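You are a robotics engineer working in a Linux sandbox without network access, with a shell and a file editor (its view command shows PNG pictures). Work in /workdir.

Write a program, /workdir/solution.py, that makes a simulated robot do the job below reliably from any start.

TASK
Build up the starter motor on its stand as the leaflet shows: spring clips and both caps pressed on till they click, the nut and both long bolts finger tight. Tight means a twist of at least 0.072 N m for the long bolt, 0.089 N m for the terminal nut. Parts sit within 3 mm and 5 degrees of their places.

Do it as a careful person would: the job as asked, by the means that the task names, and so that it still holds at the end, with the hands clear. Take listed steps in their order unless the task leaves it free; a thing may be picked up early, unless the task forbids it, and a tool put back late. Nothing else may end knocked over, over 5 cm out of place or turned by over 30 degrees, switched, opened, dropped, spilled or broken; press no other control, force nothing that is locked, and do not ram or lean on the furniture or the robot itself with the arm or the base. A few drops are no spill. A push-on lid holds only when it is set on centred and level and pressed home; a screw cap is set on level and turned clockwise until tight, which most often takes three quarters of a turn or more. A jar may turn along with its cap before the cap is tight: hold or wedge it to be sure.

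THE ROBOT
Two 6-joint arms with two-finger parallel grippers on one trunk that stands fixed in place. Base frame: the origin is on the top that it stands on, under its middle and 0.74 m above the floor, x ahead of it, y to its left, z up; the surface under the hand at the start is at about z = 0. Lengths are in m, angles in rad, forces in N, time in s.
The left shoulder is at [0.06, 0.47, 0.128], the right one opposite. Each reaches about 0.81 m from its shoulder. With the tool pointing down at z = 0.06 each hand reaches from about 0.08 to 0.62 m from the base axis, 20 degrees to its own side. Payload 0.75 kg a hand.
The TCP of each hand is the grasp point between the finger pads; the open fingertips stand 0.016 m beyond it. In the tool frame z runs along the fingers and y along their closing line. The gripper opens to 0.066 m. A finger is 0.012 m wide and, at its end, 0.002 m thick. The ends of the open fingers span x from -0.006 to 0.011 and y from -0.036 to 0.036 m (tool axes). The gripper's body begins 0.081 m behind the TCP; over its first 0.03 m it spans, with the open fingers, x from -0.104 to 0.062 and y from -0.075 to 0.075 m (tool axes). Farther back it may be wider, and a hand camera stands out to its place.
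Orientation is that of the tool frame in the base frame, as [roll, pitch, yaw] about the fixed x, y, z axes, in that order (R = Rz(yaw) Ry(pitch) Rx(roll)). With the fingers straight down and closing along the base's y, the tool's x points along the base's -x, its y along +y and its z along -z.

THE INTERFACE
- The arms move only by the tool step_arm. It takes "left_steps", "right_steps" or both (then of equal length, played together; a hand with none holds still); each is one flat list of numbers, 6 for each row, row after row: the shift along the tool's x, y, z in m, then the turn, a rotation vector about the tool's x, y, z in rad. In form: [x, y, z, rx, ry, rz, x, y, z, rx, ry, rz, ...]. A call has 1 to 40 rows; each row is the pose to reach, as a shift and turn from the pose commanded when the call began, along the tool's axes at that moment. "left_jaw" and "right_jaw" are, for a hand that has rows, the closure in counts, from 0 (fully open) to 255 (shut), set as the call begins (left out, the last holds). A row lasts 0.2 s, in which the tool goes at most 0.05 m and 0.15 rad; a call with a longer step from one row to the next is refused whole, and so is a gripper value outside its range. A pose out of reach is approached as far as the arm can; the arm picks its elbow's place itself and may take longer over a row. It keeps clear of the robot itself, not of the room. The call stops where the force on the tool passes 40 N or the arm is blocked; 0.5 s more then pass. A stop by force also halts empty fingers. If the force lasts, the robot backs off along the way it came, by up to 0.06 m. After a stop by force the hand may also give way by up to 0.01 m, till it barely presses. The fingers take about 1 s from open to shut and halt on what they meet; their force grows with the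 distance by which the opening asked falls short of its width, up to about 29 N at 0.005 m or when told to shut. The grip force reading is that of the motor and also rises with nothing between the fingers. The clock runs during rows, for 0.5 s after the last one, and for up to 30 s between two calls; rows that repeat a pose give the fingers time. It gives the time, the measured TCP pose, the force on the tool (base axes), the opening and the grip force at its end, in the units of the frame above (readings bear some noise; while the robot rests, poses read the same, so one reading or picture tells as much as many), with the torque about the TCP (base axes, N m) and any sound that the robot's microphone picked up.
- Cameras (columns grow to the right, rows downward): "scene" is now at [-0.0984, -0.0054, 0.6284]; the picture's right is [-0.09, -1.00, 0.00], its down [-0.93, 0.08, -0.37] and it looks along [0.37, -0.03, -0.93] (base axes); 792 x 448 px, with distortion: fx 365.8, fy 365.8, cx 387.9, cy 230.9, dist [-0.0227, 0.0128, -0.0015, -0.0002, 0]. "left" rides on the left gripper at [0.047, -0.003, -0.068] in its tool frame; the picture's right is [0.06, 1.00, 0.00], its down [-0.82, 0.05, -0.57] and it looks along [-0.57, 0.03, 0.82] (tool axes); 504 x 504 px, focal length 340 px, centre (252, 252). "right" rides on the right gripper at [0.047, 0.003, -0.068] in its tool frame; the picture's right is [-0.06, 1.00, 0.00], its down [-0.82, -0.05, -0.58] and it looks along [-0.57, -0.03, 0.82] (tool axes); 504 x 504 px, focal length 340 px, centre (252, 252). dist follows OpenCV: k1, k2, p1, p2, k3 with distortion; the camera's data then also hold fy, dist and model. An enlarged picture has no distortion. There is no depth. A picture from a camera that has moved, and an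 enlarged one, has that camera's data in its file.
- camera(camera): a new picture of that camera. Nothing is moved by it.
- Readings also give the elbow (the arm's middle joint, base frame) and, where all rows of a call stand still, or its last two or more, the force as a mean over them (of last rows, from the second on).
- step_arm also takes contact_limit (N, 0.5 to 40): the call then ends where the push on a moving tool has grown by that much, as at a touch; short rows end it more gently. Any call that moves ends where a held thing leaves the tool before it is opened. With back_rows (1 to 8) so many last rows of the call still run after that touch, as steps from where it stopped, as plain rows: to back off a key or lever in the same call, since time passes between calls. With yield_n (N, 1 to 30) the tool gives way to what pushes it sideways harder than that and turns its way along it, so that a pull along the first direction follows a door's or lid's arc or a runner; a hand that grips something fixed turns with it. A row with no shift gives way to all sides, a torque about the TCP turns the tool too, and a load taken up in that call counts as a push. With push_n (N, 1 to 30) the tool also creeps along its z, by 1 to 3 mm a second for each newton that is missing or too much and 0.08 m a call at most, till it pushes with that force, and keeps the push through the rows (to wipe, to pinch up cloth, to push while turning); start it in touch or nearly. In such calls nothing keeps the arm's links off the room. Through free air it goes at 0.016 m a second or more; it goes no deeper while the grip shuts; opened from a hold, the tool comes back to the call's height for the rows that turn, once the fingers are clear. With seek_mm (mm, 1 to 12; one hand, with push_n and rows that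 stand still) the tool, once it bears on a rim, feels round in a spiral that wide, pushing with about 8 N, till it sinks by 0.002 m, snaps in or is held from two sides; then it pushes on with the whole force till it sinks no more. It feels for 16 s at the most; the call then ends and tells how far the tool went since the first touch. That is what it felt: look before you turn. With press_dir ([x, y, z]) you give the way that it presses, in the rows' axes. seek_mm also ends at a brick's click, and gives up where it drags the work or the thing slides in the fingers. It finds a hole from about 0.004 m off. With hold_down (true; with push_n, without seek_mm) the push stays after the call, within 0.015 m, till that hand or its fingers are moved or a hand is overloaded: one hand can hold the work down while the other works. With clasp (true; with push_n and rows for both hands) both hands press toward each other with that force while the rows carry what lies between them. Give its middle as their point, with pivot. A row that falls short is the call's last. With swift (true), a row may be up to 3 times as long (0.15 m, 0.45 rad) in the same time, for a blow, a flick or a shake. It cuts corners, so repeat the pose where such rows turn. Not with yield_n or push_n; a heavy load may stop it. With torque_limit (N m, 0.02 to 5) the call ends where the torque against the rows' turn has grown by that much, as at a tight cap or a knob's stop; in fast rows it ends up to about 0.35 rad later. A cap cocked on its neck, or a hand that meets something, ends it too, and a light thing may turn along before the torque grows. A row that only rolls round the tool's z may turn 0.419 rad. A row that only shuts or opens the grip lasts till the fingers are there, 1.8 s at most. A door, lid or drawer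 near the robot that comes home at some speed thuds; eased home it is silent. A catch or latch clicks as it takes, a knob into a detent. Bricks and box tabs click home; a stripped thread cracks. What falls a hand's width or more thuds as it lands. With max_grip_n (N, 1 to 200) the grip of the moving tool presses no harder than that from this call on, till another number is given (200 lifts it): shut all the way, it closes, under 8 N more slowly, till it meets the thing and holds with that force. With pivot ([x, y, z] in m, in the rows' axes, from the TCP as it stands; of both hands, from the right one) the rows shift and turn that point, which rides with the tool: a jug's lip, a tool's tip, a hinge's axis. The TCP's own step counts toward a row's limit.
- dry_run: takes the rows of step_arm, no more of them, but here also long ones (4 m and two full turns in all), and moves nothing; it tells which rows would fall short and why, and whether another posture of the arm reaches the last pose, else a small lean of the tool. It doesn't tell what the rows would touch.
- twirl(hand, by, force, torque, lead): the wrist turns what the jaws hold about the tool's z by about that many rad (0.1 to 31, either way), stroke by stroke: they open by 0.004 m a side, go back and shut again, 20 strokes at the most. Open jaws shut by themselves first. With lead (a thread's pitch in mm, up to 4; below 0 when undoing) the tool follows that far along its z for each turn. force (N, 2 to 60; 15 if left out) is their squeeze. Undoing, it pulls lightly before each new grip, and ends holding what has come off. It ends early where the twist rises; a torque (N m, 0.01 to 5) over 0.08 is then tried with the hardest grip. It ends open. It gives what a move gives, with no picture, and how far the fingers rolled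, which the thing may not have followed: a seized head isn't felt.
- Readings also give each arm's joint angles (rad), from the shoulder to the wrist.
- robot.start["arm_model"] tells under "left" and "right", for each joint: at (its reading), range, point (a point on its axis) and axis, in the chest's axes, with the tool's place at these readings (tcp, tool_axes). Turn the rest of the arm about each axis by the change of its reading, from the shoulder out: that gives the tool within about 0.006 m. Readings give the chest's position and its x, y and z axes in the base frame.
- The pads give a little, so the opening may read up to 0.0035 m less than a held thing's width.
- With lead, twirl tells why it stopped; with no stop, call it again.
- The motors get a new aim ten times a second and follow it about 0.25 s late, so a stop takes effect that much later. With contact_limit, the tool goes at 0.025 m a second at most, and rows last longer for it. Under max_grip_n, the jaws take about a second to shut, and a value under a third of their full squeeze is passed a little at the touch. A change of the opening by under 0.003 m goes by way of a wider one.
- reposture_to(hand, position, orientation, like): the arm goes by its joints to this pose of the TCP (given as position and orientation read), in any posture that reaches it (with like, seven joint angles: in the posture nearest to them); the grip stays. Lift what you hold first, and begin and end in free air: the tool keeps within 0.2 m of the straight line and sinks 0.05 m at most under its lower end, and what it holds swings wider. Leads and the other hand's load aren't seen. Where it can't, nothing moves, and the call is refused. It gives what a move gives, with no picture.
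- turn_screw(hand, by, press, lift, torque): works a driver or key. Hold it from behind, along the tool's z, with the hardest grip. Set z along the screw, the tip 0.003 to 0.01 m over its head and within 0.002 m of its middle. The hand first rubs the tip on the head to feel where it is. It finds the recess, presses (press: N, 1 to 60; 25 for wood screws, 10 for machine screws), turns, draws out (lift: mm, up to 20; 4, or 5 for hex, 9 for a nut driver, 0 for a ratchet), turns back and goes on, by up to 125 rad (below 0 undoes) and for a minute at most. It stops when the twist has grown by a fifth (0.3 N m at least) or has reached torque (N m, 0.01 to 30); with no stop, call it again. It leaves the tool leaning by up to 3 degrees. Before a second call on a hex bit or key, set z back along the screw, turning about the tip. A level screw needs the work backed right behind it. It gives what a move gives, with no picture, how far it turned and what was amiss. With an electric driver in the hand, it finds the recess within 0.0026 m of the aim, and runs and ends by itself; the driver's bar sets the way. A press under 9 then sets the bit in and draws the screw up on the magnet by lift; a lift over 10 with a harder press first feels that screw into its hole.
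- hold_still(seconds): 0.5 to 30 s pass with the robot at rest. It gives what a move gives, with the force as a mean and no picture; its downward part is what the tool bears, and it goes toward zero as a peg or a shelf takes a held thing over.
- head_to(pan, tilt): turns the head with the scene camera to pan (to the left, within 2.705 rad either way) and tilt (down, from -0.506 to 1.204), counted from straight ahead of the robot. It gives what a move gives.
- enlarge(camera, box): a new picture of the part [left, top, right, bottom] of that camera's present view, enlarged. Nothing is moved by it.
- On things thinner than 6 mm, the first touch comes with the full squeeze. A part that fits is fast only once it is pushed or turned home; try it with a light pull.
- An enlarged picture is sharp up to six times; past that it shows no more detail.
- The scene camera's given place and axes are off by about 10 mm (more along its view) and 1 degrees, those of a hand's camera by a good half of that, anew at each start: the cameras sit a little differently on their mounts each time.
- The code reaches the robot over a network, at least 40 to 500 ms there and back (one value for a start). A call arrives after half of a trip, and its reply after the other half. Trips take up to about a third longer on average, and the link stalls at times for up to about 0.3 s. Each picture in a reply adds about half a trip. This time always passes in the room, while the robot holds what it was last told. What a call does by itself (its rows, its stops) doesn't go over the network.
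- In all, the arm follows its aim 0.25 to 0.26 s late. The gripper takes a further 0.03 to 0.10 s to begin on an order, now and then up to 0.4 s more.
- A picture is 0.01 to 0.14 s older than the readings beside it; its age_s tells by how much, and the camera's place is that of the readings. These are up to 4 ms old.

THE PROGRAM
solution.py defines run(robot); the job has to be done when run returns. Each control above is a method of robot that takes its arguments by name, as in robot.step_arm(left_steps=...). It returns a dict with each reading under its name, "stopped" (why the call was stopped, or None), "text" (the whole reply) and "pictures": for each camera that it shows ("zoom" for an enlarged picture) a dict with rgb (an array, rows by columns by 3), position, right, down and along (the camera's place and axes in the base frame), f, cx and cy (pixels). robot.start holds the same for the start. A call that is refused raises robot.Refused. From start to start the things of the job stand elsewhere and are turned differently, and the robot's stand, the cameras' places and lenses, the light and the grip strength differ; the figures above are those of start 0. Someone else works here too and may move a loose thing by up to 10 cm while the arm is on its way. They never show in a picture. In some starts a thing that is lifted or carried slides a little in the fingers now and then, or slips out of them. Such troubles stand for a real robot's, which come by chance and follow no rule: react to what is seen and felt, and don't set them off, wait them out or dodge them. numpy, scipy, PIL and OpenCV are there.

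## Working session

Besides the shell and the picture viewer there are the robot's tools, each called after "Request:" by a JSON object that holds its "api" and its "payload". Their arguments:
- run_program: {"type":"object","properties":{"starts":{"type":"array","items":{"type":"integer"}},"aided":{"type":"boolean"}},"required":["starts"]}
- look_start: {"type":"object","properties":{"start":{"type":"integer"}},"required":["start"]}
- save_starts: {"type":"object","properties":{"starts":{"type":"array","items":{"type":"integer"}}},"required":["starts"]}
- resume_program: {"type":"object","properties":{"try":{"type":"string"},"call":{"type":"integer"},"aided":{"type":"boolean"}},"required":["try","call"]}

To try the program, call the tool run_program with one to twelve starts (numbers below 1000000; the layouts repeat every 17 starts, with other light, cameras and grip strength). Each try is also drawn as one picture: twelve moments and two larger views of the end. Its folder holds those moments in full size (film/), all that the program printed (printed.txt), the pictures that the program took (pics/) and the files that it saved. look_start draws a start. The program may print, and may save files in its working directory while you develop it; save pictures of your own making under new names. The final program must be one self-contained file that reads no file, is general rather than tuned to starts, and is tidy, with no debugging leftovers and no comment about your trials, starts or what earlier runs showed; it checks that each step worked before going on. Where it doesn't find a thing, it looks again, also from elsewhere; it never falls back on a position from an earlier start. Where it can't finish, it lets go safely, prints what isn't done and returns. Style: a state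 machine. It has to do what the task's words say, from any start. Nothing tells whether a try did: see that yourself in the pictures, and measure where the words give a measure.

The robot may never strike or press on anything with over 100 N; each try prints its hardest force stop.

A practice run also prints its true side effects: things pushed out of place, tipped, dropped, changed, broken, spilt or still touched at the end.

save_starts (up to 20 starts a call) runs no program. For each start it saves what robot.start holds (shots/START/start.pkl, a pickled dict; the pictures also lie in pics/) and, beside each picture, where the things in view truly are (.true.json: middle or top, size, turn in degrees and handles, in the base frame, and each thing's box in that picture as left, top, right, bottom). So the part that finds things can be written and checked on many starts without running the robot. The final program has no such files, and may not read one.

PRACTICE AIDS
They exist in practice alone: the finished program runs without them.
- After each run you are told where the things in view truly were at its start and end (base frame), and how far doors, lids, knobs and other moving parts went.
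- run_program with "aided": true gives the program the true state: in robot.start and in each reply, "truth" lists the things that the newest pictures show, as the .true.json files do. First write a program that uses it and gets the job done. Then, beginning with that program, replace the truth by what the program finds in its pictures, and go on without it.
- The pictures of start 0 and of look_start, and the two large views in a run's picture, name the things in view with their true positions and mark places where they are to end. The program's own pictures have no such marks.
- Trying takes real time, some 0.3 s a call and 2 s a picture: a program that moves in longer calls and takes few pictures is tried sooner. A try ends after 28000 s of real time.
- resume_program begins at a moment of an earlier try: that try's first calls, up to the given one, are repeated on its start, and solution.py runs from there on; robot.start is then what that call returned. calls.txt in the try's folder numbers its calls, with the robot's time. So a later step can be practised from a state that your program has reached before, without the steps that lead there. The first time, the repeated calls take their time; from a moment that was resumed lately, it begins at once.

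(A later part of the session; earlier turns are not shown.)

```bash
cd /workdir && cat src/50_arm* src/45_room*
```

```text
# ---------------------------------------------------------------- one arm

class Trouble(Exception):
    """A step did not go as it should."""


def upright(x, y, z, yaw=0.0, lean=0.0):
    """A tool pose with the fingers down; at yaw 0 its camera looks ahead, and a lean makes it look steeper."""
    return flat(x, y, z, yaw) @ pose(turn=(0, np.pi + lean, 0))


def short_of(goal, distance, endwise=False):
    """The tool pose so far above the goal, or so far back along the fingers."""
    return goal @ pose((0, 0, -distance)) if endwise else flat(0, 0, distance) @ goal


class Arm:
    """Moves one hand to true poses.

    The readings come from the motors, so a Kalman filter learns from pictures how the true hand lies to
    them. The joints are soft and stick, so each is commanded past its aim by what it is known to trail.
    """

    BASE, ZEROS, SAG, MOUNT, PLAY = slice(0, 4), slice(4, 10), slice(10, 13), slice(13, 19), slice(19, 25)
    PLAY_SIZE = 0.0008
    STIFFNESS = np.array([43, 265, 227, 10.4, 37, 10.4])                 # N m for each rad
    TRAIL_DOUBT = np.array([1.2, 3, 2.5, 1.5, 1.5, 1.5]) / 1000
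    JITTER = np.array([0.8, 1.5, 3, 1, 2, 1.5]) / 1000
    CROSSING = 92.0                                                      # the least height of a way across the table

    def __init__(self, robot, side, room):
        self.robot, self.side, self.room = robot, side, room
        self.load, self.weight, self.foot = np.zeros((0, 3)), 0.0, np.array([0, 0, FINGERTIPS])
        model, start = robot.start["arm_model"][side], robot.start
        self.joints = [j for j, axis in enumerate(model["axis"]) if np.any(axis)]
        chest = np.eye(4)
        chest[:3, :3], chest[:3, 3] = np.transpose(start["chest axes"]), 1000 * np.array(start["chest position"])
        self.axes = np.array(model["axis"])[self.joints] @ chest[:3, :3].T
        self.axes /= np.linalg.norm(self.axes, axis=1)[:, None]
        self.pivots = apply(chest, 1000 * np.array(model["point"])[self.joints])
        self.rest, self.limits = np.array(model["at"])[self.joints], np.array(model["range"])[self.joints]
        self.q = self.rest.copy()
        self.rest_pose = self.command = self._read_pose(start)
        self.lens = inv(self.rest_pose) @ View(start["pictures"][side]).T
        self.x = np.zeros(25)
        self.P = np.diag(np.r_[2.5, 2.5, 1.5, 0.005, [0.02] * 3, [0.04] * 3, [0.004] * 3,
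                               [5.0] * 3, [0.009] * 3, [self.PLAY_SIZE] * 6] ** 2)
        self.heading, self.trim = np.zeros(6), np.zeros((6, 2))
        self.trim_doubt = self.TRAIL_DOUBT[:, None, None] ** 2 * np.eye(2)
        self.reply, self.width = start, 1000 * start[side + "_width"]

    def _read_pose(self, reply):
        turn = Rotation.from_euler("xyz", reply[self.side + "_orientation"]).as_rotvec()
        return pose(1000 * np.array(reply[self.side + "_position"]), turn)

    def chain(self, q):
        """The tool pose at these joint angles, each joint's pivot, and how each joint moves the tool."""
        T, pivots, axes = np.eye(4), [], []
        for axis, pivot, turn in zip(self.axes, self.pivots, q - self.rest):
            pivots.append(apply(T, pivot))
            axes.append(T[:3, :3] @ axis)
            step = pose(turn=axis * turn)
            step[:3, 3] = pivot - step[:3, :3] @ pivot
            T = T @ step
        T, pivots, axes = T @ self.rest_pose, np.array(pivots), np.array(axes)
        return T, pivots, np.c_[np.cross(axes, T[:3, 3] - pivots), axes].T

    def solve(self, T, q):
        """The joint angles near q that give this pose by the plain chain, or None."""
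        for _ in range(25):
            now, _, J = self.chain(q)
            error = np.r_[T[:3, 3] - now[:3, 3], rotvec(T @ inv(now))]
            if np.abs(error[:3]).max() < 0.005 and np.abs(error[3:]).max() < 2e-5:
                return q
            step = np.linalg.lstsq(J, error, rcond=None)[0]
            q = q + step * min(1.0, 0.4 / np.abs(step).max())
        return None

    def loads(self, q):
        """How hard the arm's weight bears on shoulder, elbow and wrist, each about 1 at full stretch."""
        T, pivots, J = self.chain(q)
        out = np.cross(J[3:, 1], (0, 0, 1))
        upper, fore, hand = np.diff(np.vstack([pivots[[1, 2, 4]], T[:3, 3]]) @ out)
        return np.array([(1.3 * upper + fore + 0.3 * hand) / 500, (fore + 0.3 * hand) / 300, hand / 200])

    def _slack(self, q, x):
        slack = x[self.ZEROS] + x[self.PLAY]
        slack[[1, 2, 4]] += x[self.SAG] * self.loads(q)
        return slack

    def _base(self, x):
        return flat(180, 0) @ flat(*x[self.BASE]) @ flat(-180, 0)

    def tool_at(self, q, x=None):
        x = self.x if x is None else x
        return self._base(x) @ self.chain(q + self._slack(q, x))[0]

    def mount(self, x=None):
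        error = (self.x if x is None else x)[self.MOUNT]
        return self.lens @ pose(error[:3], error[3:])

    @property
    def tool(self):
        return self.tool_at(self.q)

    def joints_for(self, T, q=None):
        """The readings at which the tool truly stands at T, or None where it cannot."""
        q = self.q if q is None else q
        bent = self.solve(inv(self._base(self.x)) @ T, q + self._slack(q, self.x))
        if bent is None:
            return None
        found = bent - self._slack(bent, self.x)
        spare = lambda a: np.minimum(a - self.limits[:, 0], self.limits[:, 1] - a)
        return found if (spare(found) > np.minimum(0.05, spare(q) - 0.01)).all() else None

    def reach(self, T):
        """The readings for a pose anywhere on the table, with the elbow up, or None."""
        q = np.array([0, 0, 1.5, 0, 1.6, 0])
        bearing = lambda U: np.arctan2(*(apply(U, (0, 0, -200)) - self.pivots[0])[1::-1])
        q[0] = wrap(bearing(T) - bearing(self.chain(q)[0])) * np.sign(self.axes[0, 2])
        U, _, J = self.chain(q)
        q[5] = np.clip(wrap(yaw_of(T @ inv(U))) * np.sign(J[5, 5]), -2.9, 2.9)
        return self.joints_for(T, q)

    def _sensitivity(self, predict):
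        T = predict(self.x)
        return T, np.array([twist(inv(T) @ predict(self.x + d)) * 1e5 for d in np.eye(25) * 1e-5]).T

    def _camera_at(self, x):
        return self.tool_at(self.q, x) @ self.mount(x)

    def camera_doubt(self):
        """The camera's pose, and its covariance in the camera's own axes."""
        T, H = self._sensitivity(self._camera_at)
        return T, H @ self.P @ H.T

    def _learn(self, predict, seen, cov):
        before = self.x.copy()
        for _ in range(3):
            T, H = self._sensitivity(predict)
            gain = self.P @ H.T @ np.linalg.inv(H @ self.P @ H.T + cov)
            self.x = before + gain @ (twist(inv(T) @ seen) + H @ (self.x - before))
        self.P = self.P - gain @ H @ self.P
        self.P = (self.P + self.P.T) / 2

    def learn_camera(self, seen, cov):
        self._learn(self._camera_at, seen, cov + spread(0.08, 0.08, 0.08, 0.03, 0.03, 0.03))

    def learn_mount(self, seen, cov):
        self._learn(self.mount, seen, cov + spread(0.1, 0.1, 0.1, 0.05, 0.05, 0.05))

    def _note(self, reading):
        q = self.solve(reading, self.q)
        keep = np.ones(25)
        keep[self.PLAY] = np.exp(-np.abs(q - self.q).max() / 0.3)
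        self.x = self.x * keep
        self.P = self.P * np.outer(keep, keep) + np.diag((1 - keep ** 2) * self.PLAY_SIZE ** 2)
        keep = np.exp(-np.abs(q - self.q)[:5].max() / 1.5)
        self.trim = self.trim * keep
        self.trim_doubt = self.trim_doubt * keep ** 2 + (1 - keep ** 2) * self.TRAIL_DOUBT[:, None, None] ** 2 * np.eye(2)
        self.q = q

    def take(self, reply):
        """Takes in the readings of a reply."""
        self.reply, self.width = reply, 1000 * reply[self.side + "_width"]
        reading = self._read_pose(reply)
        if np.abs(np.array(reply[self.side + "_joint angles"])[self.joints] - self.q).max() > 0.5:
            self.q = np.array(reply[self.side + "_joint angles"])[self.joints]
            self.x[self.PLAY] = 0
        self._note(reading)
        if reply["stopped"]:
            self.command = reading

    def picture(self, box=None):
        """A view from the hand's camera, of the whole field or enlarged."""
        if box is None:
            picture = self.robot.camera(camera=self.side)["pictures"][self.side]
        else:
            picture = self.robot.enlarge(camera=self.side, box=box)["pictures"]["zoom"]
        view = View(picture)
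        self._note(view.T @ inv(self.lens))
        view.T = self._camera_at(self.x)
        return view

    def lag(self, q, heading, push=0.0):
        """How far each joint's command has to lead it, moving the given way (0: amid its dead band)
        and pushing down with so many N."""
        load = self.loads(q)[0]
        droop = np.array([0, 6 - 24 * load, -4, 0, 0, 0]) / 1000 + self.trim[:, 0]
        friction = np.array([2.2, 6 + 13.5 * abs(load), 5.5, 1.5, 3.3, 2.5]) / 1000 + self.trim[:, 1]
        T, _, J = self.chain(q + self._slack(q, self.x))
        lever = T[:3, :3] @ self.load.mean(0) if len(self.load) else np.zeros(3)
        rise = J[2] + np.cross(J[3:].T, lever)[:, 2]
        return droop + friction * heading + (self.weight - push) * rise / 1000 / self.STIFFNESS

    def learn_lag(self, aim, moved):
        """Learns from where the joints that were moved through free air have come to rest."""
        for j in np.flatnonzero(moved):
            h, doubt = np.array([1, self.heading[j]]), self.trim_doubt[j]
            gain = doubt @ h / (h @ doubt @ h + self.JITTER[j] ** 2)
            self.trim[j] += gain * np.clip(aim[j] - self.q[j], -4 * self.TRAIL_DOUBT[j], 4 * self.TRAIL_DOUBT[j])
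            self.trim_doubt[j] += (0.2 * self.TRAIL_DOUBT[j]) ** 2 * np.eye(2) - np.outer(gain, h @ doubt)

    def send(self, commands, jaw=None, **options):
        """Plays a list of commanded poses, one a row, with further rows where a step is too long."""
        rows, last = [], self.command
        for T in commands:
            step = twist(inv(last) @ T)
            n = int(max(np.linalg.norm(step[:3]) / 48, np.linalg.norm(step[3:]) / 0.145)) + 1
            rows += [last @ pose(step[:3] * i / n, step[3:] * i / n) for i in range(1, n + 1)]
            last = T
        if jaw is not None:
            options[self.side + "_jaw"] = int(round(np.clip(255 * (1 - jaw / OPEN), 0, 255)))
        while rows:
            steps = np.array([twist(inv(self.command) @ T) for T in rows[:40]])
            sudden = np.flatnonzero(np.linalg.norm(np.diff(steps[:, 3:], axis=0), axis=1) > 0.149)
            n = sudden[0] + 1 if len(sudden) else len(steps)
            options[self.side + "_steps"] = (steps[:n] * (0.001, 0.001, 0.001, 1, 1, 1)).ravel().tolist()
            reply = self.robot.step_arm(**options)
            self.command, rows = rows[n - 1], rows[n:]
            self.take(reply)
            if reply["stopped"] or "out of reach" in reply["text"]:
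                self.regain_command()
                raise Trouble(f"the {self.side} arm stopped short: {reply['stopped'] or 'out of reach'}")

    def regain_command(self):
        """Gives the arm a known commanded pose again, where it stands."""
        T = self.chain(self.q + self.lag(self.q, np.zeros(6)))[0]
        turn = Rotation.from_matrix(T[:3, :3]).as_euler("xyz")
        self.heading = np.zeros(6)
        with suppress(self.robot.Refused):
            reply = self.robot.reposture_to(hand=self.side, position=(T[:3, 3] / 1000).tolist(), orientation=turn.tolist(),
                                            like=list(self.reply[self.side + "_joint angles"]))
            self.command = T
            self.take(reply)

    def line(self, goals, pace=40.0, q=None):
        """Joint angles along straight lines through the goals, pace mm apart."""
        q = self.q if q is None else q
        last, path = self.tool_at(q), []
        for goal in goals:
            shift, turn = goal[:3, 3] - last[:3, 3], rotvec(goal @ inv(last))
            n = int(max(np.linalg.norm(shift) / pace, np.linalg.norm(turn) / min(0.12, pace / 150))) + 1
            for i in range(1, n + 1):
                T = pose(last[:3, 3] + shift * i / n, turn * i / n)
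                T[:3, :3] = T[:3, :3] @ last[:3, :3]
                q = self.joints_for(T, q)
                if q is None:
                    raise Trouble(f"the {self.side} hand cannot reach a pose")
                path.append(q)
            last = goal
        return path

    def swing(self, start, end):
        """Joint angles that go evenly from start to end, a row apart."""
        poses = [self.chain(start + (end - start) * t)[0] for t in np.linspace(0, 1, 7)]
        steps = np.array([twist(inv(a) @ b) for a, b in zip(poses, poses[1:])])
        n = int(6 * max(np.linalg.norm(steps[:, :3], axis=1).max() / 44, np.linalg.norm(steps[:, 3:], axis=1).max() / 0.135)) + 1
        return [start + (end - start) * i / n for i in range(1, n + 1)]

    def gap(self, q, hand, without=()):
        """How near the arm, the given points of its hand and its load come to anything."""
        T, pivots, J = self.chain(q + self._slack(q, self.x))
        base, heel = self._base(self.x), pivots[2] - 0.2 * np.cross(J[3:, 1], pivots[2] - pivots[1])
        joints = np.vstack([heel, pivots[2:5], apply(T, (0, 0, -130))])
        links = np.vstack([np.linspace(a, b, 6) for a, b in zip(joints, joints[1:])])
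        points = apply(base @ T, np.vstack([hand, self.load]))
        return min(self.room.gap(points, without), self.room.gap(apply(base, links), (self.side, *without)) - 25)

    def raised(self, q, height, pace=42):
        """The way straight up from q to this height, or as far as the arm gets."""
        T, path = self.tool_at(q), []
        for z in np.linspace(T[2, 3], height, int(max(height - T[2, 3], 0) / pace + 1.99))[1:]:
            q = self.joints_for(flat(0, 0, z - T[2, 3]) @ T, q)
            if q is None or q[2] < 0.3:
                break
            path.append(q)
        return path

    def route(self, end, width):
        """The lowest clear way to the joint angles end: up, across and down."""
        hand = hand_points(max(width, self.width))
        gap = lambda q: self.gap(q, hand, (self.side,))
        levels = np.maximum([self.tool[2, 3], self.tool_at(end)[2, 3]], self.CROSSING + self.foot[2])
        if np.abs(end - self.q).max() < 0.1:
            levels = [self.tool[2, 3], self.tool_at(end)[2, 3]]
        tightest = min(gap(self.q), gap(end), 0) - 5
        for margin, detour in ((12, False), (12, True), (5, False), (5, True), (0, False), (tightest, False)):
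            for height in [min(levels)] + list(np.arange(max(levels), 400, 20)):
                up, down = self.raised(self.q, height), self.raised(end, height, 24)
                stops = [(up or [self.q])[-1], (down or [end])[-1]]
                if detour:
                    middle = self.reach(upright(200, np.sign(self.pivots[0, 1]) * 230, np.clip(height, 150, 300)))
                    stops[1:1] = [np.r_[middle[:5], stop[5]] for stop in stops]
                across = [q for a, b in zip(stops, stops[1:]) for q in self.swing(a, b)]
                finer = [(a + b) / 2 for a, b in zip(stops[:1] + across, across)]
                if all(gap(q) > margin for q in stops[:1] + across + finer):
                    return up + across + (down[-2::-1] + [0.3 * down[0] + 0.7 * end, end] if down else [])
        raise Trouble(f"the {self.side} hand finds no clear way")

    def follow(self, path, rest=1, jaw=None, push=None, **options):
        """Leads each joint along the path by what it trails. With a push (N) it is to touch something."""
        start = last = self.q
        commands = []
        for q in path:
            moving = np.abs(q - last) > 0.0007
            self.heading = np.where(moving, np.sign(q - last), self.heading)
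            last = np.where(moving, q, last)
            commands.append(self.chain(q + self.lag(q, self.heading))[0])
        if push:
            commands += [self.chain(q + self.lag(q, self.heading, force))[0] for force in np.linspace(0, push, int(push / 3) + 2)[1:]]
        self.send(commands + commands[-1:] * rest, jaw, **options)
        log("follow", self, start, path, push, rest, last != start)
        if push is None and rest:
            self.learn_lag(path[-1], last != start)

    def move(self, *goals, pace=40.0, **options):
        """Goes through the true poses in straight lines."""
        path = self.line(goals, pace)
        if max(abs(q[1] - self.q[1]) for q in path) < 0.01:
            self.heading[1], path = 0, [self.without_shoulder(q) for q in path]
        self.follow(path, **options)

    def without_shoulder(self, q):
        """The shoulder sticks most, so the other joints stand in for a small turn of it, at the cost of a slight lean."""
        T, _, J = self.chain(q + self._slack(q, self.x))
        J = np.vstack([J[:3] + np.cross(J[3:].T, T[:3, :3] @ self.foot).T, 20 * J[3:]])
        turn = self.q[1] - q[1]
        return q + np.insert(np.linalg.lstsq(np.delete(J, 1, 1), -J[:, 1] * turn, rcond=None)[0], 1, turn)

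    def travel(self, goal, jaw=None, rest=2):
        """Goes to a pose by a clear way."""
        end = self.reach(goal)
        if end is None:
            raise Trouble(f"the {self.side} hand cannot reach a pose")
        self.follow(self.route(end, jaw or 0), rest, jaw)

    def rise(self, height):
        """Goes straight up by so much, or as far as the arm gets."""
        top = self.tool[2, 3] + height
        self.follow(self.raised(self.q, top, 12) or [self.q], rest=2)

    def settle(self, goal, within=0.6):
        """Corrects the foot's place sideways, at about the height that it has."""
        for _ in range(2):
            miss = self.miss(goal)
            if np.hypot(*miss[:2]) < within:
                break
            self.move(flat(0, 0, -np.clip(miss[2], -1.5, 1.5)) @ goal, pace=10)

    def relax(self, jaw=None, push=0.0):
        """Stops pushing, or pushes down with no more than so many N, without moving."""
        self.heading = np.zeros(6)
        self.send([self.chain(self.q + self.lag(self.q, self.heading, push))[0]], jaw)

    def roll(self, angle, pace, **options):
        """Turns the wrist alone, so many rad a row; tells whether it went all the way."""
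        turns = np.linspace(0, angle, int(abs(angle) / pace) + 2)[1:]
        rows = np.c_[np.zeros((len(turns), 5)), turns].ravel().tolist()
        reply = self.robot.step_arm(**{self.side + "_steps": rows}, **options)
        self.command = self.command @ flat(0, 0, 0, angle)
        self.take(reply)
        if reply["stopped"] or "out of reach" in reply["text"]:
            self.regain_command()
            return False
        return True

    def objections(self, path):
        """Which of these joint angles the robot's own guard would not let the arm reach."""
        over = self.raised(path[0], 170, 200) or path[:1]
        lead_in, steps = list(np.linspace(self.q, over[-1], 7)[1:]), [np.zeros(6)]
        for q in lead_in + list(path):
            step = twist(inv(self.command) @ self.chain(q)[0])
            other_way = step[3:] * (1 - 2 * np.pi / (np.linalg.norm(step[3:]) + 1e-9))
            steps.append(np.r_[step[:3] / 1000, min(step[3:], other_way, key=lambda turn: np.linalg.norm(turn - steps[-1][3:]))])
        answer = self.robot.dry_run(**{self.side + "_steps": np.ravel(steps[1:]).tolist()})["text"]
        short = re.search(r"fall short: row ([\d, ]+)", answer)
        log("guard", self, answer)
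        rows = [int(row) - 1 - len(lead_in) for row in re.findall(r"\d+", short[1])] if short else []
        return [row for row in rows if row >= 0]

    def miss(self, goal):
        """How far the foot of the hand or its load is from where it would be with the tool at goal."""
        return apply(goal, self.foot) - apply(self.tool, self.foot)


# ---------------------------------------------------------------- room to move in

def fingers(width):
    """The two fingers at this opening, in the tool frame."""
    shape = Shape(1.0)
    for side in (1, -1):
        near, far, outer, back, inner, *root = (np.array(
            [(9.04, 0, 15.3), (-0.56, -0.08, 15), (9.04, 1.35, 16.3), (15.31, 15.11, -15), (-13.23, 3.51, -20),
             (-0.56, 1.35, 16), (-11.5, 15, -15), (16, 3.5, -20), (-25, 7, -55), (22, 7, -55), (-25, 35, -50), (23, 35, -50)])
            + (0, width / 2, 0)) * (1, side, 1)
        for a, b in ((near, far), (outer, back), (far, inner)):
            shape.line(a, b)
        shape.hull([near, far, outer, back, inner] + root)
    return shape


@lru_cache(maxsize=None)
def hand_points(width, pads=True):
    """Points on the outside of the hand at this opening, in the tool frame."""
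    points = []
    for z in (16, 10, 3, -5, -15, -26, -37, -48, -62):
        back = 16 - z
        xs = np.linspace(np.clip(-0.6 - 0.36 * back, -25, -6 * pads), min(9 + 0.25 * back, 26), 3 + (back > 12) + (back > 40))
        ys = np.linspace(0.1 * back, min(1.4 + 0.44 * back, 28), 2 + (back > 25)) + width / 2
        points += [(x, side * y, z) for x in xs for y in ys for side in (1, -1)]
    rail, camera, housing, motor = (-22, 22, 76, -76, -102), (22, 62, 10, -70, -92), (-113, -40, 24, -97, -138), (-40, 26, 26, -88, -160)
    for x0, x1, half, low, high in (rail, camera, housing, motor):
        xs, ys, zs = (np.linspace(a, b, int(abs(b - a) / 12) + 2) for a, b in ((x0, x1), (-half, half), (low, high)))
        points += [(x, y, low) for x in xs for y in ys]
        points += [(x, y, z) for z in zs[:0:-2] for x in xs for y in ys if x in (x0, x1) or abs(y) == half]
    return np.array(points, float)


class Room:
    """What stands on the table, each thing as a few upright blocks with rounded corners."""

    def __init__(self):
        self.things = {}

    def put(self, name, T, blocks):
        """Each block is x, y, half length, half width, corner radius and top, in the thing's frame."""
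        rows = [np.r_[apply(T, (x, y, 0))[:2], yaw_of(T), hx, hy, r, top + T[2, 3]] for x, y, hx, hy, r, top in blocks]
        self.things[name] = np.array(rows)

    def gap(self, points, without=()):
        """The least distance from the points to anything but the things named."""
        blocks = np.vstack([rows for name, rows in self.things.items() if name not in without])
        low, high = points.min(0) - 40, points.max(0) + 40
        size = np.hypot(blocks[:, 3], blocks[:, 4])[:, None] + blocks[:, 5:6]
        blocks = blocks[((blocks[:, :2] + size > low[:2]) & (blocks[:, :2] - size < high[:2])).all(1) & (blocks[:, 6] > low[2])]
        if not len(blocks):
            return 40.0
        x, y, yaw, hx, hy, r, top = blocks.T[:, :, None]
        dx, dy, c, s = points[:, 0] - x, points[:, 1] - y, np.cos(yaw), np.sin(yaw)
        u, v = np.abs(c * dx + s * dy) - hx, np.abs(c * dy - s * dx) - hy
        aside = np.hypot(np.maximum(u, 0), np.maximum(v, 0)) + np.minimum(np.maximum(u, v), 0) - r
        above = points[:, 2] - top
        gaps = np.hypot(np.maximum(aside, 0), np.maximum(above, 0)) + np.minimum(np.maximum(aside, above), 0)
        return min(40.0, float(gaps.min()))

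    def screens(self, point, eye):
        """Whether the point lies in or behind something, as seen from eye."""
        return self.gap(np.linspace(point, point + 0.6 * (eye - point), 80)) < 0
```

```bash
cd /workdir && cat src/55_table* src/58_hand*
```

```text
# ---------------------------------------------------------------- what lies where

@dataclass(eq=False)
class Part:
    kind: Kind
    T: np.ndarray


class Table:
    """Keeps track of the stand, of the parts on it and of the loose ones."""

    def __init__(self, robot):
        self.robot, self.room = robot, Room()
        self.stand, self.rack, self.fitted, self.loose = None, None, {}, []
        self.correction, self.eye = np.eye(4), None
        self.clicks = 0             # heard since the last part was fitted, less those that came undone
        self.room.put("table", np.eye(4), [(0, 0, 900, 900, 0, 0)])
        self.room.put("wall", np.eye(4), [(0, 856, 900, 200, 0, 900)])
        self.room.put("pole", np.eye(4), [(0, 0, 0, 0, 50, 47), (0, 0, 27, 27, 8, 64), (0, 0, 0, 0, 33, 100), (0, 0, 23, 23, 0, 120),
                                          *((0.36 * (150 - z), 0, 0, 0, 23, z) for z in range(150, 600, 30))])
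        for side, y in (("left", 470), ("right", -470)):
            self.room.put(side, flat(60, y), [(0, 0, 0, 0, 106, 9), (0, 0, 0, 0, 66, 80), (0, 0, 0, 0, 42, 430), (-120, 0, 40, 40, 15, 80)])

    def put(self, part, T):
        part.T, kind = T, part.kind
        if tilt_of(T) < 0.6:
            self.room.put(part, flat(*T[:3, 3], yaw_of(T)), kind.blocks)
        else:
            half, top = kind.height / 2 * np.sin(tilt_of(T)), apply(T, kind.outside)[:, 2].max()
            self.room.put(part, kind.ground(T) @ flat(0, 0, 0, np.arctan2(T[1, 2], T[0, 2])), [(0, 0, half, 0, kind.radius, top)])

    def forget(self, part):
        self.room.things.pop(part, None)
        self.loose = [other for other in self.loose if other is not part]

    def base_of(self, step):
        """The fitted part that gives this step's part its place."""
        return next((part for part in self.fitted.values() if part.kind is step.on), None)

    def seat(self, step):
        base = self.base_of(step).T if step.on else self.stand
        return flat(*base[:3, 3], yaw_of(base)) @ flat(*step.seat)

    def screens(self, part, but=None):
        """The things near a part that may hide some of it."""
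        things = [(other.kind.shape, other.T) for other in [*self.loose, *self.fitted.values()] if other not in (part, but)]
        things += [(STAND, self.stand), (RACK, self.rack)]
        return [(shape, T, -0.2) for shape, T in things if np.linalg.norm((T - part.T)[:2, 3]) < 130]

    def motor(self):
        """The stand with all that is fitted to it, as one shape in the stand's frame."""
        shape = Shape()
        shape.add(STAND, np.eye(4))
        for part in self.fitted.values():
            shape.add(part.kind.shape, inv(self.stand) @ part.T)
        return shape

    def overview(self):
        """The whole picture of the head's camera, and enlarged ones of the table's left and right half."""
        views = [View(self.robot.camera(camera="scene")["pictures"]["scene"])]
        for xs, ys in (((-70, 470), (-100, 430)), ((-70, 480), (100, -440))):
            corners = views[0].project([(x, y, 0) for x in xs for y in ys])
            box = np.clip([corners.min(0), corners.max(0)], 0, views[0].size).astype(int)
            views.append(View(self.robot.enlarge(camera="scene", box=box.ravel().tolist())["pictures"]["zoom"]))
        for view in views:
            view.T = self.correction @ view.T
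        self.eye = views[0].T[:3, 3]
        return views

    def correct(self, views, T):
        self.correction = T @ self.correction
        for view in views:
            view.T = T @ view.T

    def find_stand(self, views):
        """Finds the stand, and by it and the robot's own feet how the head's camera truly sits."""
        fits = []
        for at in patches(views[0], (0.61, 0.1, -0.43), 70, 4)[:2]:
            for guess in (flat(at[0] + 10, at[1] + 20, z) for z in (-15, 15)):
                cov = carried(spread(10, 10, 18, 1, 1, 1), inv(guess) @ views[0].T) + spread(18, 18, 0.1, 0.01, 0.01, 4)
                fit = locate(views[1:], STAND, guess, cov, ways=turns(range(-21, 22, 3)))
                fits.append(refine(views[1:], STAND, fit.T, fit.T, cov, reaches=(3, 2, 1.5)))
        fit = max(fits, key=lambda fit: fit.score, default=None)
        if fit is None or fit.score < 0.45:
            raise Trouble("the stand is not to be seen")
        stand = flat(*fit.T[:2, 3], 0, yaw_of(fit.T))
        self.correct(views, stand @ inv(fit.T))
        feet = locate(views[1:], FEET, np.eye(4), spread(12, 12, 1, 0.2, 0.2, 1.2), ways=turns(range(-3, 4)), tries=5)
        if feet.score < 0.3:
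            raise Trouble("the robot's feet are not to be seen")
        shift = inv(flat(*feet.T[:2, 3], 0, yaw_of(feet.T)))
        self.correct(views, shift)
        self.stand = shift @ stand
        self.room.put("stand", self.stand, [(0, -20, 70, 95, 0, 10), (-4, 0, 41, 37, 9, 58), (0, 0, 0, 0, 37, 81.5),
                                            (0, 0, 43, 0, 7.5, 81.5), (0, -71.2, 0, 0, 22, 141), (0, -45, 0, 10, 20, 81),
                                            (*BIG_STUD, 0, 0, 4, 162), (*SMALL_STUD, 0, 0, 4, 151)])

    def find_leaflet(self, view):
        """The leaflet is white and leans back from its lower edge."""
        red, blue, light = view.tint.transpose(2, 0, 1)
        white = ((light > -0.05) & (red > 0.1) & (red < 0.3) & (blue > -0.05)).astype(np.uint8)
        _, labels, stats, middles = cv2.connectedComponentsWithStats(white)
        for n in np.argsort(-stats[1:, cv2.CC_STAT_AREA])[:4] + 1:
            x, y, _ = view.on_level(middles[n], 100)
            if x > 300 and abs(y) < 350:
                columns = np.flatnonzero((labels == n).any(0))
                lowest = len(labels) - 1 - (labels == n)[::-1].argmax(0)[columns]
                slope, row = siegelslopes(lowest, columns)
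                along = columns[np.abs(row + slope * columns - lowest) < 2.5]
                a, b = (view.on_level((column, row + slope * column), 0) for column in along[[0, -1]])
                T = flat(*(a + b)[:2] / 2, 0, np.arctan2(b[0] - a[0], a[1] - b[1]))
                half = np.linalg.norm(b - a) / 2 + 5
                self.room.put("leaflet", T, [(0.58 * z + 60, 0, 65, half, 0, z + 10) for z in range(0, 300, 20)])
                return

    def find_rack(self, view):
        """Finds the wooden rack that holds the armature and the bolts."""
        self.room.things.pop("rack", None)
        fits = [locate([view], RACK, flat(*at[:2]), spread(15, 15, 1, 0.3, 0.3, 8), ways=turns(range(-90, 90, 6)))
                for at in patches(view, (0.4, -0.12, -0.5), 45, 40)[:3]]
        fit = max(fits, key=lambda fit: fit.score, default=None)
        if fit is None or fit.score < 0.25:
            raise Trouble("the rack is not to be seen")
        self.rack = flat(*fit.T[:2, 3], 0, wrap(yaw_of(fit.T), np.pi))
        self.room.put("rack", self.rack, [(0, 0, 32, 75, 0, 54)])

    def find_in_rack(self, view, wanted):
        self.find_rack(view)
        for kind, at, least in RACK_HOLES:
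            if kind in wanted:
                hole = self.rack @ flat(*at)
                fit = locate([view], kind.shape, hole, spread(1.5, 1.5, 1, 0.5, 0.5, 10), [(RACK, self.rack, 0)], kind.turns(15), tries=6)
                if fit.score > least:
                    self.add(kind, fit.T, wanted)

    def add(self, kind, T, wanted):
        self.loose.append(Part(kind, T))
        self.put(self.loose[-1], T)
        wanted.remove(kind)

    def sightings(self, view, kind, count, fallen):
        """Where parts of this kind seem to stand, or to lie, in one view, each with how well it fits."""
        found, lies = [], list(kind.lies(10))[bool(kind.lean):None if fallen else 1]
        places = [at for at in patches(view, kind.tint, kind.radius, kind.radius if fallen else 0.6 * kind.height)[:80]
                  if not self.room.screens(at, view.T[:3, 3])]
        for at in places[:count + 4] if lies else ():
            off = 2 + (max(kind.radius, kind.height / 2) if fallen else kind.radius) / 4
            fits = [locate([view], kind.shape, flat(*at[:2]), spread(off, off, 1, 0.4, 0.4, 10), ways=ways, tries=4) for ways in lies]
            for fit in fits:
                share, tint = silhouette(view, kind.shape, fit.T)
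                merit = fit.score + share - 0.4 * np.linalg.norm((tint - kind.tint) / (0.3, 0.2, 1.5))
                if fit.score > 0.35 and share > 0.5 and merit > 0.9:
                    standing = flat(*fit.T[:2, 3], 0, yaw_of(fit.T))
                    found.append((merit - 0.04 * tilt_of(fit.T), kind, fit.T if tilt_of(fit.T) > 0.6 else standing))
        return found

    def find_loose(self, views, wanted, fallen):
        """Finds the wanted parts, the large ones first, and strikes them from that list."""
        for large in (True, False):
            kinds = {kind for kind in wanted if (kind.radius >= 20) == large}
            found = [one for view in views for kind in kinds for one in self.sightings(view, kind, wanted.count(kind), kind is fallen)]
            for merit, kind, T in sorted(found, key=lambda one: -one[0]):
                if kind in wanted and self.room.gap(kind.ground(T)[None, :3, 3] + (0, 0, 3), ("table",)) > 0.3 * kind.radius:
                    self.add(kind, T, wanted)

    def survey(self, wanted, fallen=None):
        """Looks over the table anew for the wanted kinds, one of which may have fallen over. Parts that are hidden now are kept."""
        views, wanted = self.overview(), list(wanted)
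        if self.stand is None:
            self.find_stand(views)
        known = self.loose
        for part in known:
            self.forget(part)
        self.find_leaflet(views[0])
        self.find_in_rack(views[2], wanted)
        self.find_loose(views[1:], wanted, fallen)
        for part in known:
            if part.kind in wanted and all(np.linalg.norm((part.T - other.T)[:3, 3]) > 10 for other in self.loose):
                self.add(part.kind, part.T, wanted)

    def free_places(self, side):
        """Places on one side of the table in plain view of the head, the roomiest first."""
        places = [np.array([x, side * y, 0.0]) for x in range(20, 340, 20) for y in range(140, 340, 20)]
        shown = [at for at in places if not self.room.screens(at + (0, 0, 5), self.eye)]
        return sorted(shown, key=lambda at: 0.03 * np.hypot(at[0] - 150, at[1] - side * 230) - self.room.gap(at[None], ("table",)))


# ---------------------------------------------------------------- one hand, its camera and what it holds

class Hand(Arm):
    """An arm that looks at things and holds a part; hold is that part's pose in the tool frame."""

    def __init__(self, robot, side, table):
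        super().__init__(robot, side, table.room)
        self.table, self.sign = table, 1 if side == "left" else -1
        self.part = self.hold = self.gripped = self.span = None
        self.calibrated = False
        self.parking = upright(210, 330 * self.sign, 290, -0.6 * self.sign)

    def take(self, reply):
        heard = "".join(re.findall(r"heard:(.*)", reply["text"]))
        self.table.clicks += heard.count("snap") - heard.count("pop")
        super().take(reply)

    def park(self):
        if np.linalg.norm(self.miss(self.parking)) > 40:
            self.travel(self.parking, rest=0)

    def facing(self, point, distance, yaw, lean):
        """The tool pose from which the camera sees a point a little above its picture's middle."""
        T = upright(0, 0, 0, yaw, lean)
        T[:3, 3] = point - apply(T @ self.lens, (0, -0.15 * distance, distance))
        return T

    def screens(self):
        """What the hand itself hides from its camera."""
        held = [(self.part.kind.shape, self.tool @ self.hold, 0.8)] if self.part else []
        return [(fingers(self.width), self.tool, 1.2 if self.calibrated else 6)] + held

    def sight(self, view, shape, T, cov, others=(), ways=(np.eye(4),), least=0.3):
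        """Finds a thing that is expected at T and learns from it where the camera is. Gives its pose or None."""
        view.T, doubt = self.camera_doubt()
        doubt = carried(doubt + spread(0.4, 0.4, 0.4, 0.15, 0.15, 0.15), inv(T) @ view.T)
        fit = locate([view], shape, T, cov + doubt, self.screens() + list(others), ways)
        log("sight", self, view, shape, fit, self.screens() + list(others))
        if fit.score < least:
            return None
        expected, before = fit.prior if cov[5, 5] > 0.01 else T, inv(view.T) @ fit.seen
        self.learn_camera(expected @ inv(before), carried(fit.doubt + cov, before))
        view.T = self.camera_doubt()[0]
        return blend(expected, cov, view.T @ before, fit.doubt)

    def sight_motor(self, view, others=()):
        ways = turns((0,) if self.calibrated else (-2.3, 0, 2.3))
        return self.sight(view, self.table.motor(), self.table.stand, spread(*[0.03] * 6), others, ways) is not None

    def sight_loose(self, view, part, fallen):
        """Finds a loose part about where it was last seen; it may also have fallen over, if so told. Gives its pose or None."""
        kind, T, others = part.kind, part.T, self.table.screens(part)
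        if fallen:
            off = 2 + kind.height / 5
            guesses = [(off, ways) for ways in list(kind.lies(10))[bool(kind.lean):]] + [(2.5, [inv(kind.ground(T)) @ T])]
            fits = [locate([view], kind.shape, kind.ground(T), spread(off, off, 1, 1, 1, 8), self.screens() + others, ways, 5)
                    for off, ways in guesses]
            log("lies", self, view, kind, fits)
            T = max(fits, key=lambda fit: fit.evidence).T
            if kind is brush:
                T = max(T, kind.reversed(T), key=lambda U: lead_shows(view, U))
            if tilt_of(T) > 0.6:
                doubt = carried(spread(2, 2, 0.7, 3, 3, 4), inv(T) @ kind.ground(T))
                return self.sight(view, kind.shape, T, doubt, others, least=0.42)
            T = flat(*T[:2, 3], 0, yaw_of(T))
        doubt = spread(3, 3, 0.7, 1.5, 1.5, 8) if T[2, 3] > 2 else spread(3, 3, 0.25, 0.1, 0.1, 8)
        return self.sight(view, kind.shape, T, doubt, others, kind.turns(10), least=0.42)

    def sight_fingers(self, view):
        """Learns from the fingers how the camera sits on the hand."""
        view.T = self.lens
        fit = locate([view], fingers(self.width), np.eye(4), carried(spread(5.5, 5.5, 5.5, 0.6, 0.6, 0.6), view.T),
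                     ways=[pose(view.T[:3, 2] * depth) for depth in range(-15, 16, 3)], tries=10)
        log("fingers", self, view, fingers(self.width), fit, ())
        if fit.score > 0.72:
            self.learn_mount(inv(fit.seen) @ view.T, carried(fit.doubt, inv(view.T)))
        return fit.score > 0.72

    def sight_held(self, view):
        """Finds the held part between the fingers, where it was gripped or has slid or swung to."""
        view.T, kind = self.mount(), self.part.kind
        pinch = inv(self.gripped) @ pose((kind.across, 0, FINGERTIPS - 2))
        firm, slid = carried(spread(1, 0.7, 1, 0.7, 1, 0.8), pinch), carried(spread(2.5, 0.8, 2.5, 2.5, 6, 2), pinch)
        swings = [(0, angle, 0) for angle in (-0.3, -0.15, 0.15, 0.3)] + [(angle, 0, 0) for angle in (-0.2, -0.1, 0.1, 0.2) if kind.aside]
        others = [(fingers(self.width), np.eye(4), 0.6), (self.table.motor(), inv(self.tool) @ self.table.stand, 0)]
        fits = [locate([view], kind.shape, self.hold, cov, others) for cov in (firm, slid)]
        fits.append(locate([view], kind.shape, self.gripped, slid, others, [pinch @ pose(turn=turn) @ inv(pinch) for turn in swings]))
        fit = fits[np.argmax([fit.score for fit in fits] - np.array([0, 0.04, 0.08]))]
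        log("held", self, view, kind.shape, fit, others[:1])
        if fit.score < 0.3:
            return False
        shift = twist(inv(self.gripped) @ fit.seen)
        odd = shift @ np.linalg.solve(firm + fit.doubt, shift)
        self.carry(self.part, blend(self.gripped, firm if odd < 25 else slid, fit.seen, fit.doubt))
        log("hold", self, odd, inv(self.gripped) @ self.hold)
        return True

    def calibrate(self):
        """Looks at its own fingers, and at the motor from several sides."""
        top = max([81] + [part.T[2, 3] + part.kind.height for part in self.table.fitted.values()])
        middle, seen, fingers_seen = apply(self.table.stand, (0, -15, top - 10)), 0, 0
        for yaw, lean, distance in ((0, 0.1, 300), (1.5, 0.1, 260), (1.3, -0.35, 260), (-1.0, 0.3, 250), (2.4, 0.1, 240),
                                    (0.6, -0.3, 200), (0.2, -0.1, 170), (1.6, -0.1, 170)):
            goal = self.facing(middle, distance, -self.sign * yaw, lean)
            q = self.reach(goal)
            if (seen < 5 or not fingers_seen) and q is not None and self.gap(q, hand_points(OPEN)) > 12:
                self.travel(goal, OPEN)
                view = self.picture()
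                if fingers_seen < 2:
                    fingers_seen += self.sight_fingers(view)
                seen += self.sight_motor(view)
        if seen < 3 or not fingers_seen:
            raise Trouble(f"the {self.side} hand's camera does not show the stand and the fingers")
        self.calibrated = True

    def carry(self, part, hold=None):
        """Notes what the hand holds, and how."""
        self.part, self.hold = part, hold
        self.load = apply(hold, part.kind.outside) if part else np.zeros((0, 3))
        self.weight, self.foot = (part.kind.weight, hold[:3, 3]) if part else (0.0, np.array([0, 0, FINGERTIPS]))

    def shut_on(self, kind, span):
        self.span = span
        self.relax(jaw=0)
        log("grasped", self, self.width)
        if not self.holds:
            raise Trouble(f"the fingers missed the {kind.name}")

    @property
    def holds(self):
        """Whether the fingers are as far apart as what they were shut on is wide."""
        return max(self.span[0] - 4.5, 0.4) < self.width < self.span[1] + 3

    def check_held(self, view=None):
        if not self.holds or view and not self.sight_held(view):
            raise Trouble(f"the {self.part.kind.name} is no longer in the hand")

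    def clearance(self, goal, opening, without=()):
        """The room that the hand has at a pose and on its way down to it."""
        ways = [self.reach(flat(0, 0, rise) @ goal) for rise in (0, 15, 35)]
        if any(q is None for q in ways):
            return -np.inf
        room = min(self.gap(q, hand_points(opening), ("table", *without)) for q in ways)
        return min(room, apply(goal, BODY_CORNERS)[:, 2].min()) - 0.3 * abs(ways[0][5])

    def leeway(self, goal, opening):
        """About how far the hand stays outside the zone that the robot's own guard keeps round the arm's foot."""
        x, y, z = (apply(goal, hand_points(opening, False)) - (*self.pivots[0, :2], 88)).T
        return float(np.maximum(np.hypot(x, y) - 112.5, z).min())

    def allowed(self, goal, opening=None):
        """Whether that guard lets the hand down to this pose; it goes by the fingers' present opening."""
        if opening and self.leeway(goal, opening) < 15 and abs(self.width - opening) > 3:
            self.park()
            self.relax(opening)
        return not self.objections([self.reach(flat(0, 0, rise) @ goal) for rise in (35, 0)])

    def lower(self, goal, push=None, endwise=False):
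        """Goes down to a pose, the last of it slowly and without turning back."""
        for rise, pace in ((12, 12), (5, 4)):
            if self.tool[2, 3] > goal[2, 3] + rise + 3:
                self.move(short_of(goal, rise, endwise), pace=pace)
        self.move(goal, pace=3, push=push)
        log("lowered", self, self.miss(goal))

    def let_go(self, spare, push=0.0):
        """Eases its push to so many N and opens the fingers by so much."""
        if self.part:
            self.relax(push=push)
            self.table.put(self.part, self.tool @ self.hold)
            self.carry(None)
        self.relax(self.width + spare, push)

    @property
    def twist_felt(self):
        """The torque against a clockwise turn, less the wrist's own friction."""
        return self.reply[self.side + "_wrist_torque"][2] - 0.04

    def roll_range(self, q):
        """The widest range of the wrist's angle in which the hand keeps clear of the robot."""
        angles = np.linspace(-2.7, 2.7, 28)
        barred = angles[self.objections([np.r_[q[:5], angle] for angle in angles])]
        bounds = np.r_[-3.3, barred, 3.3]
        widest = np.diff(bounds).argmax()
        return bounds[widest] + 0.35, bounds[widest + 1] - 0.35
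```

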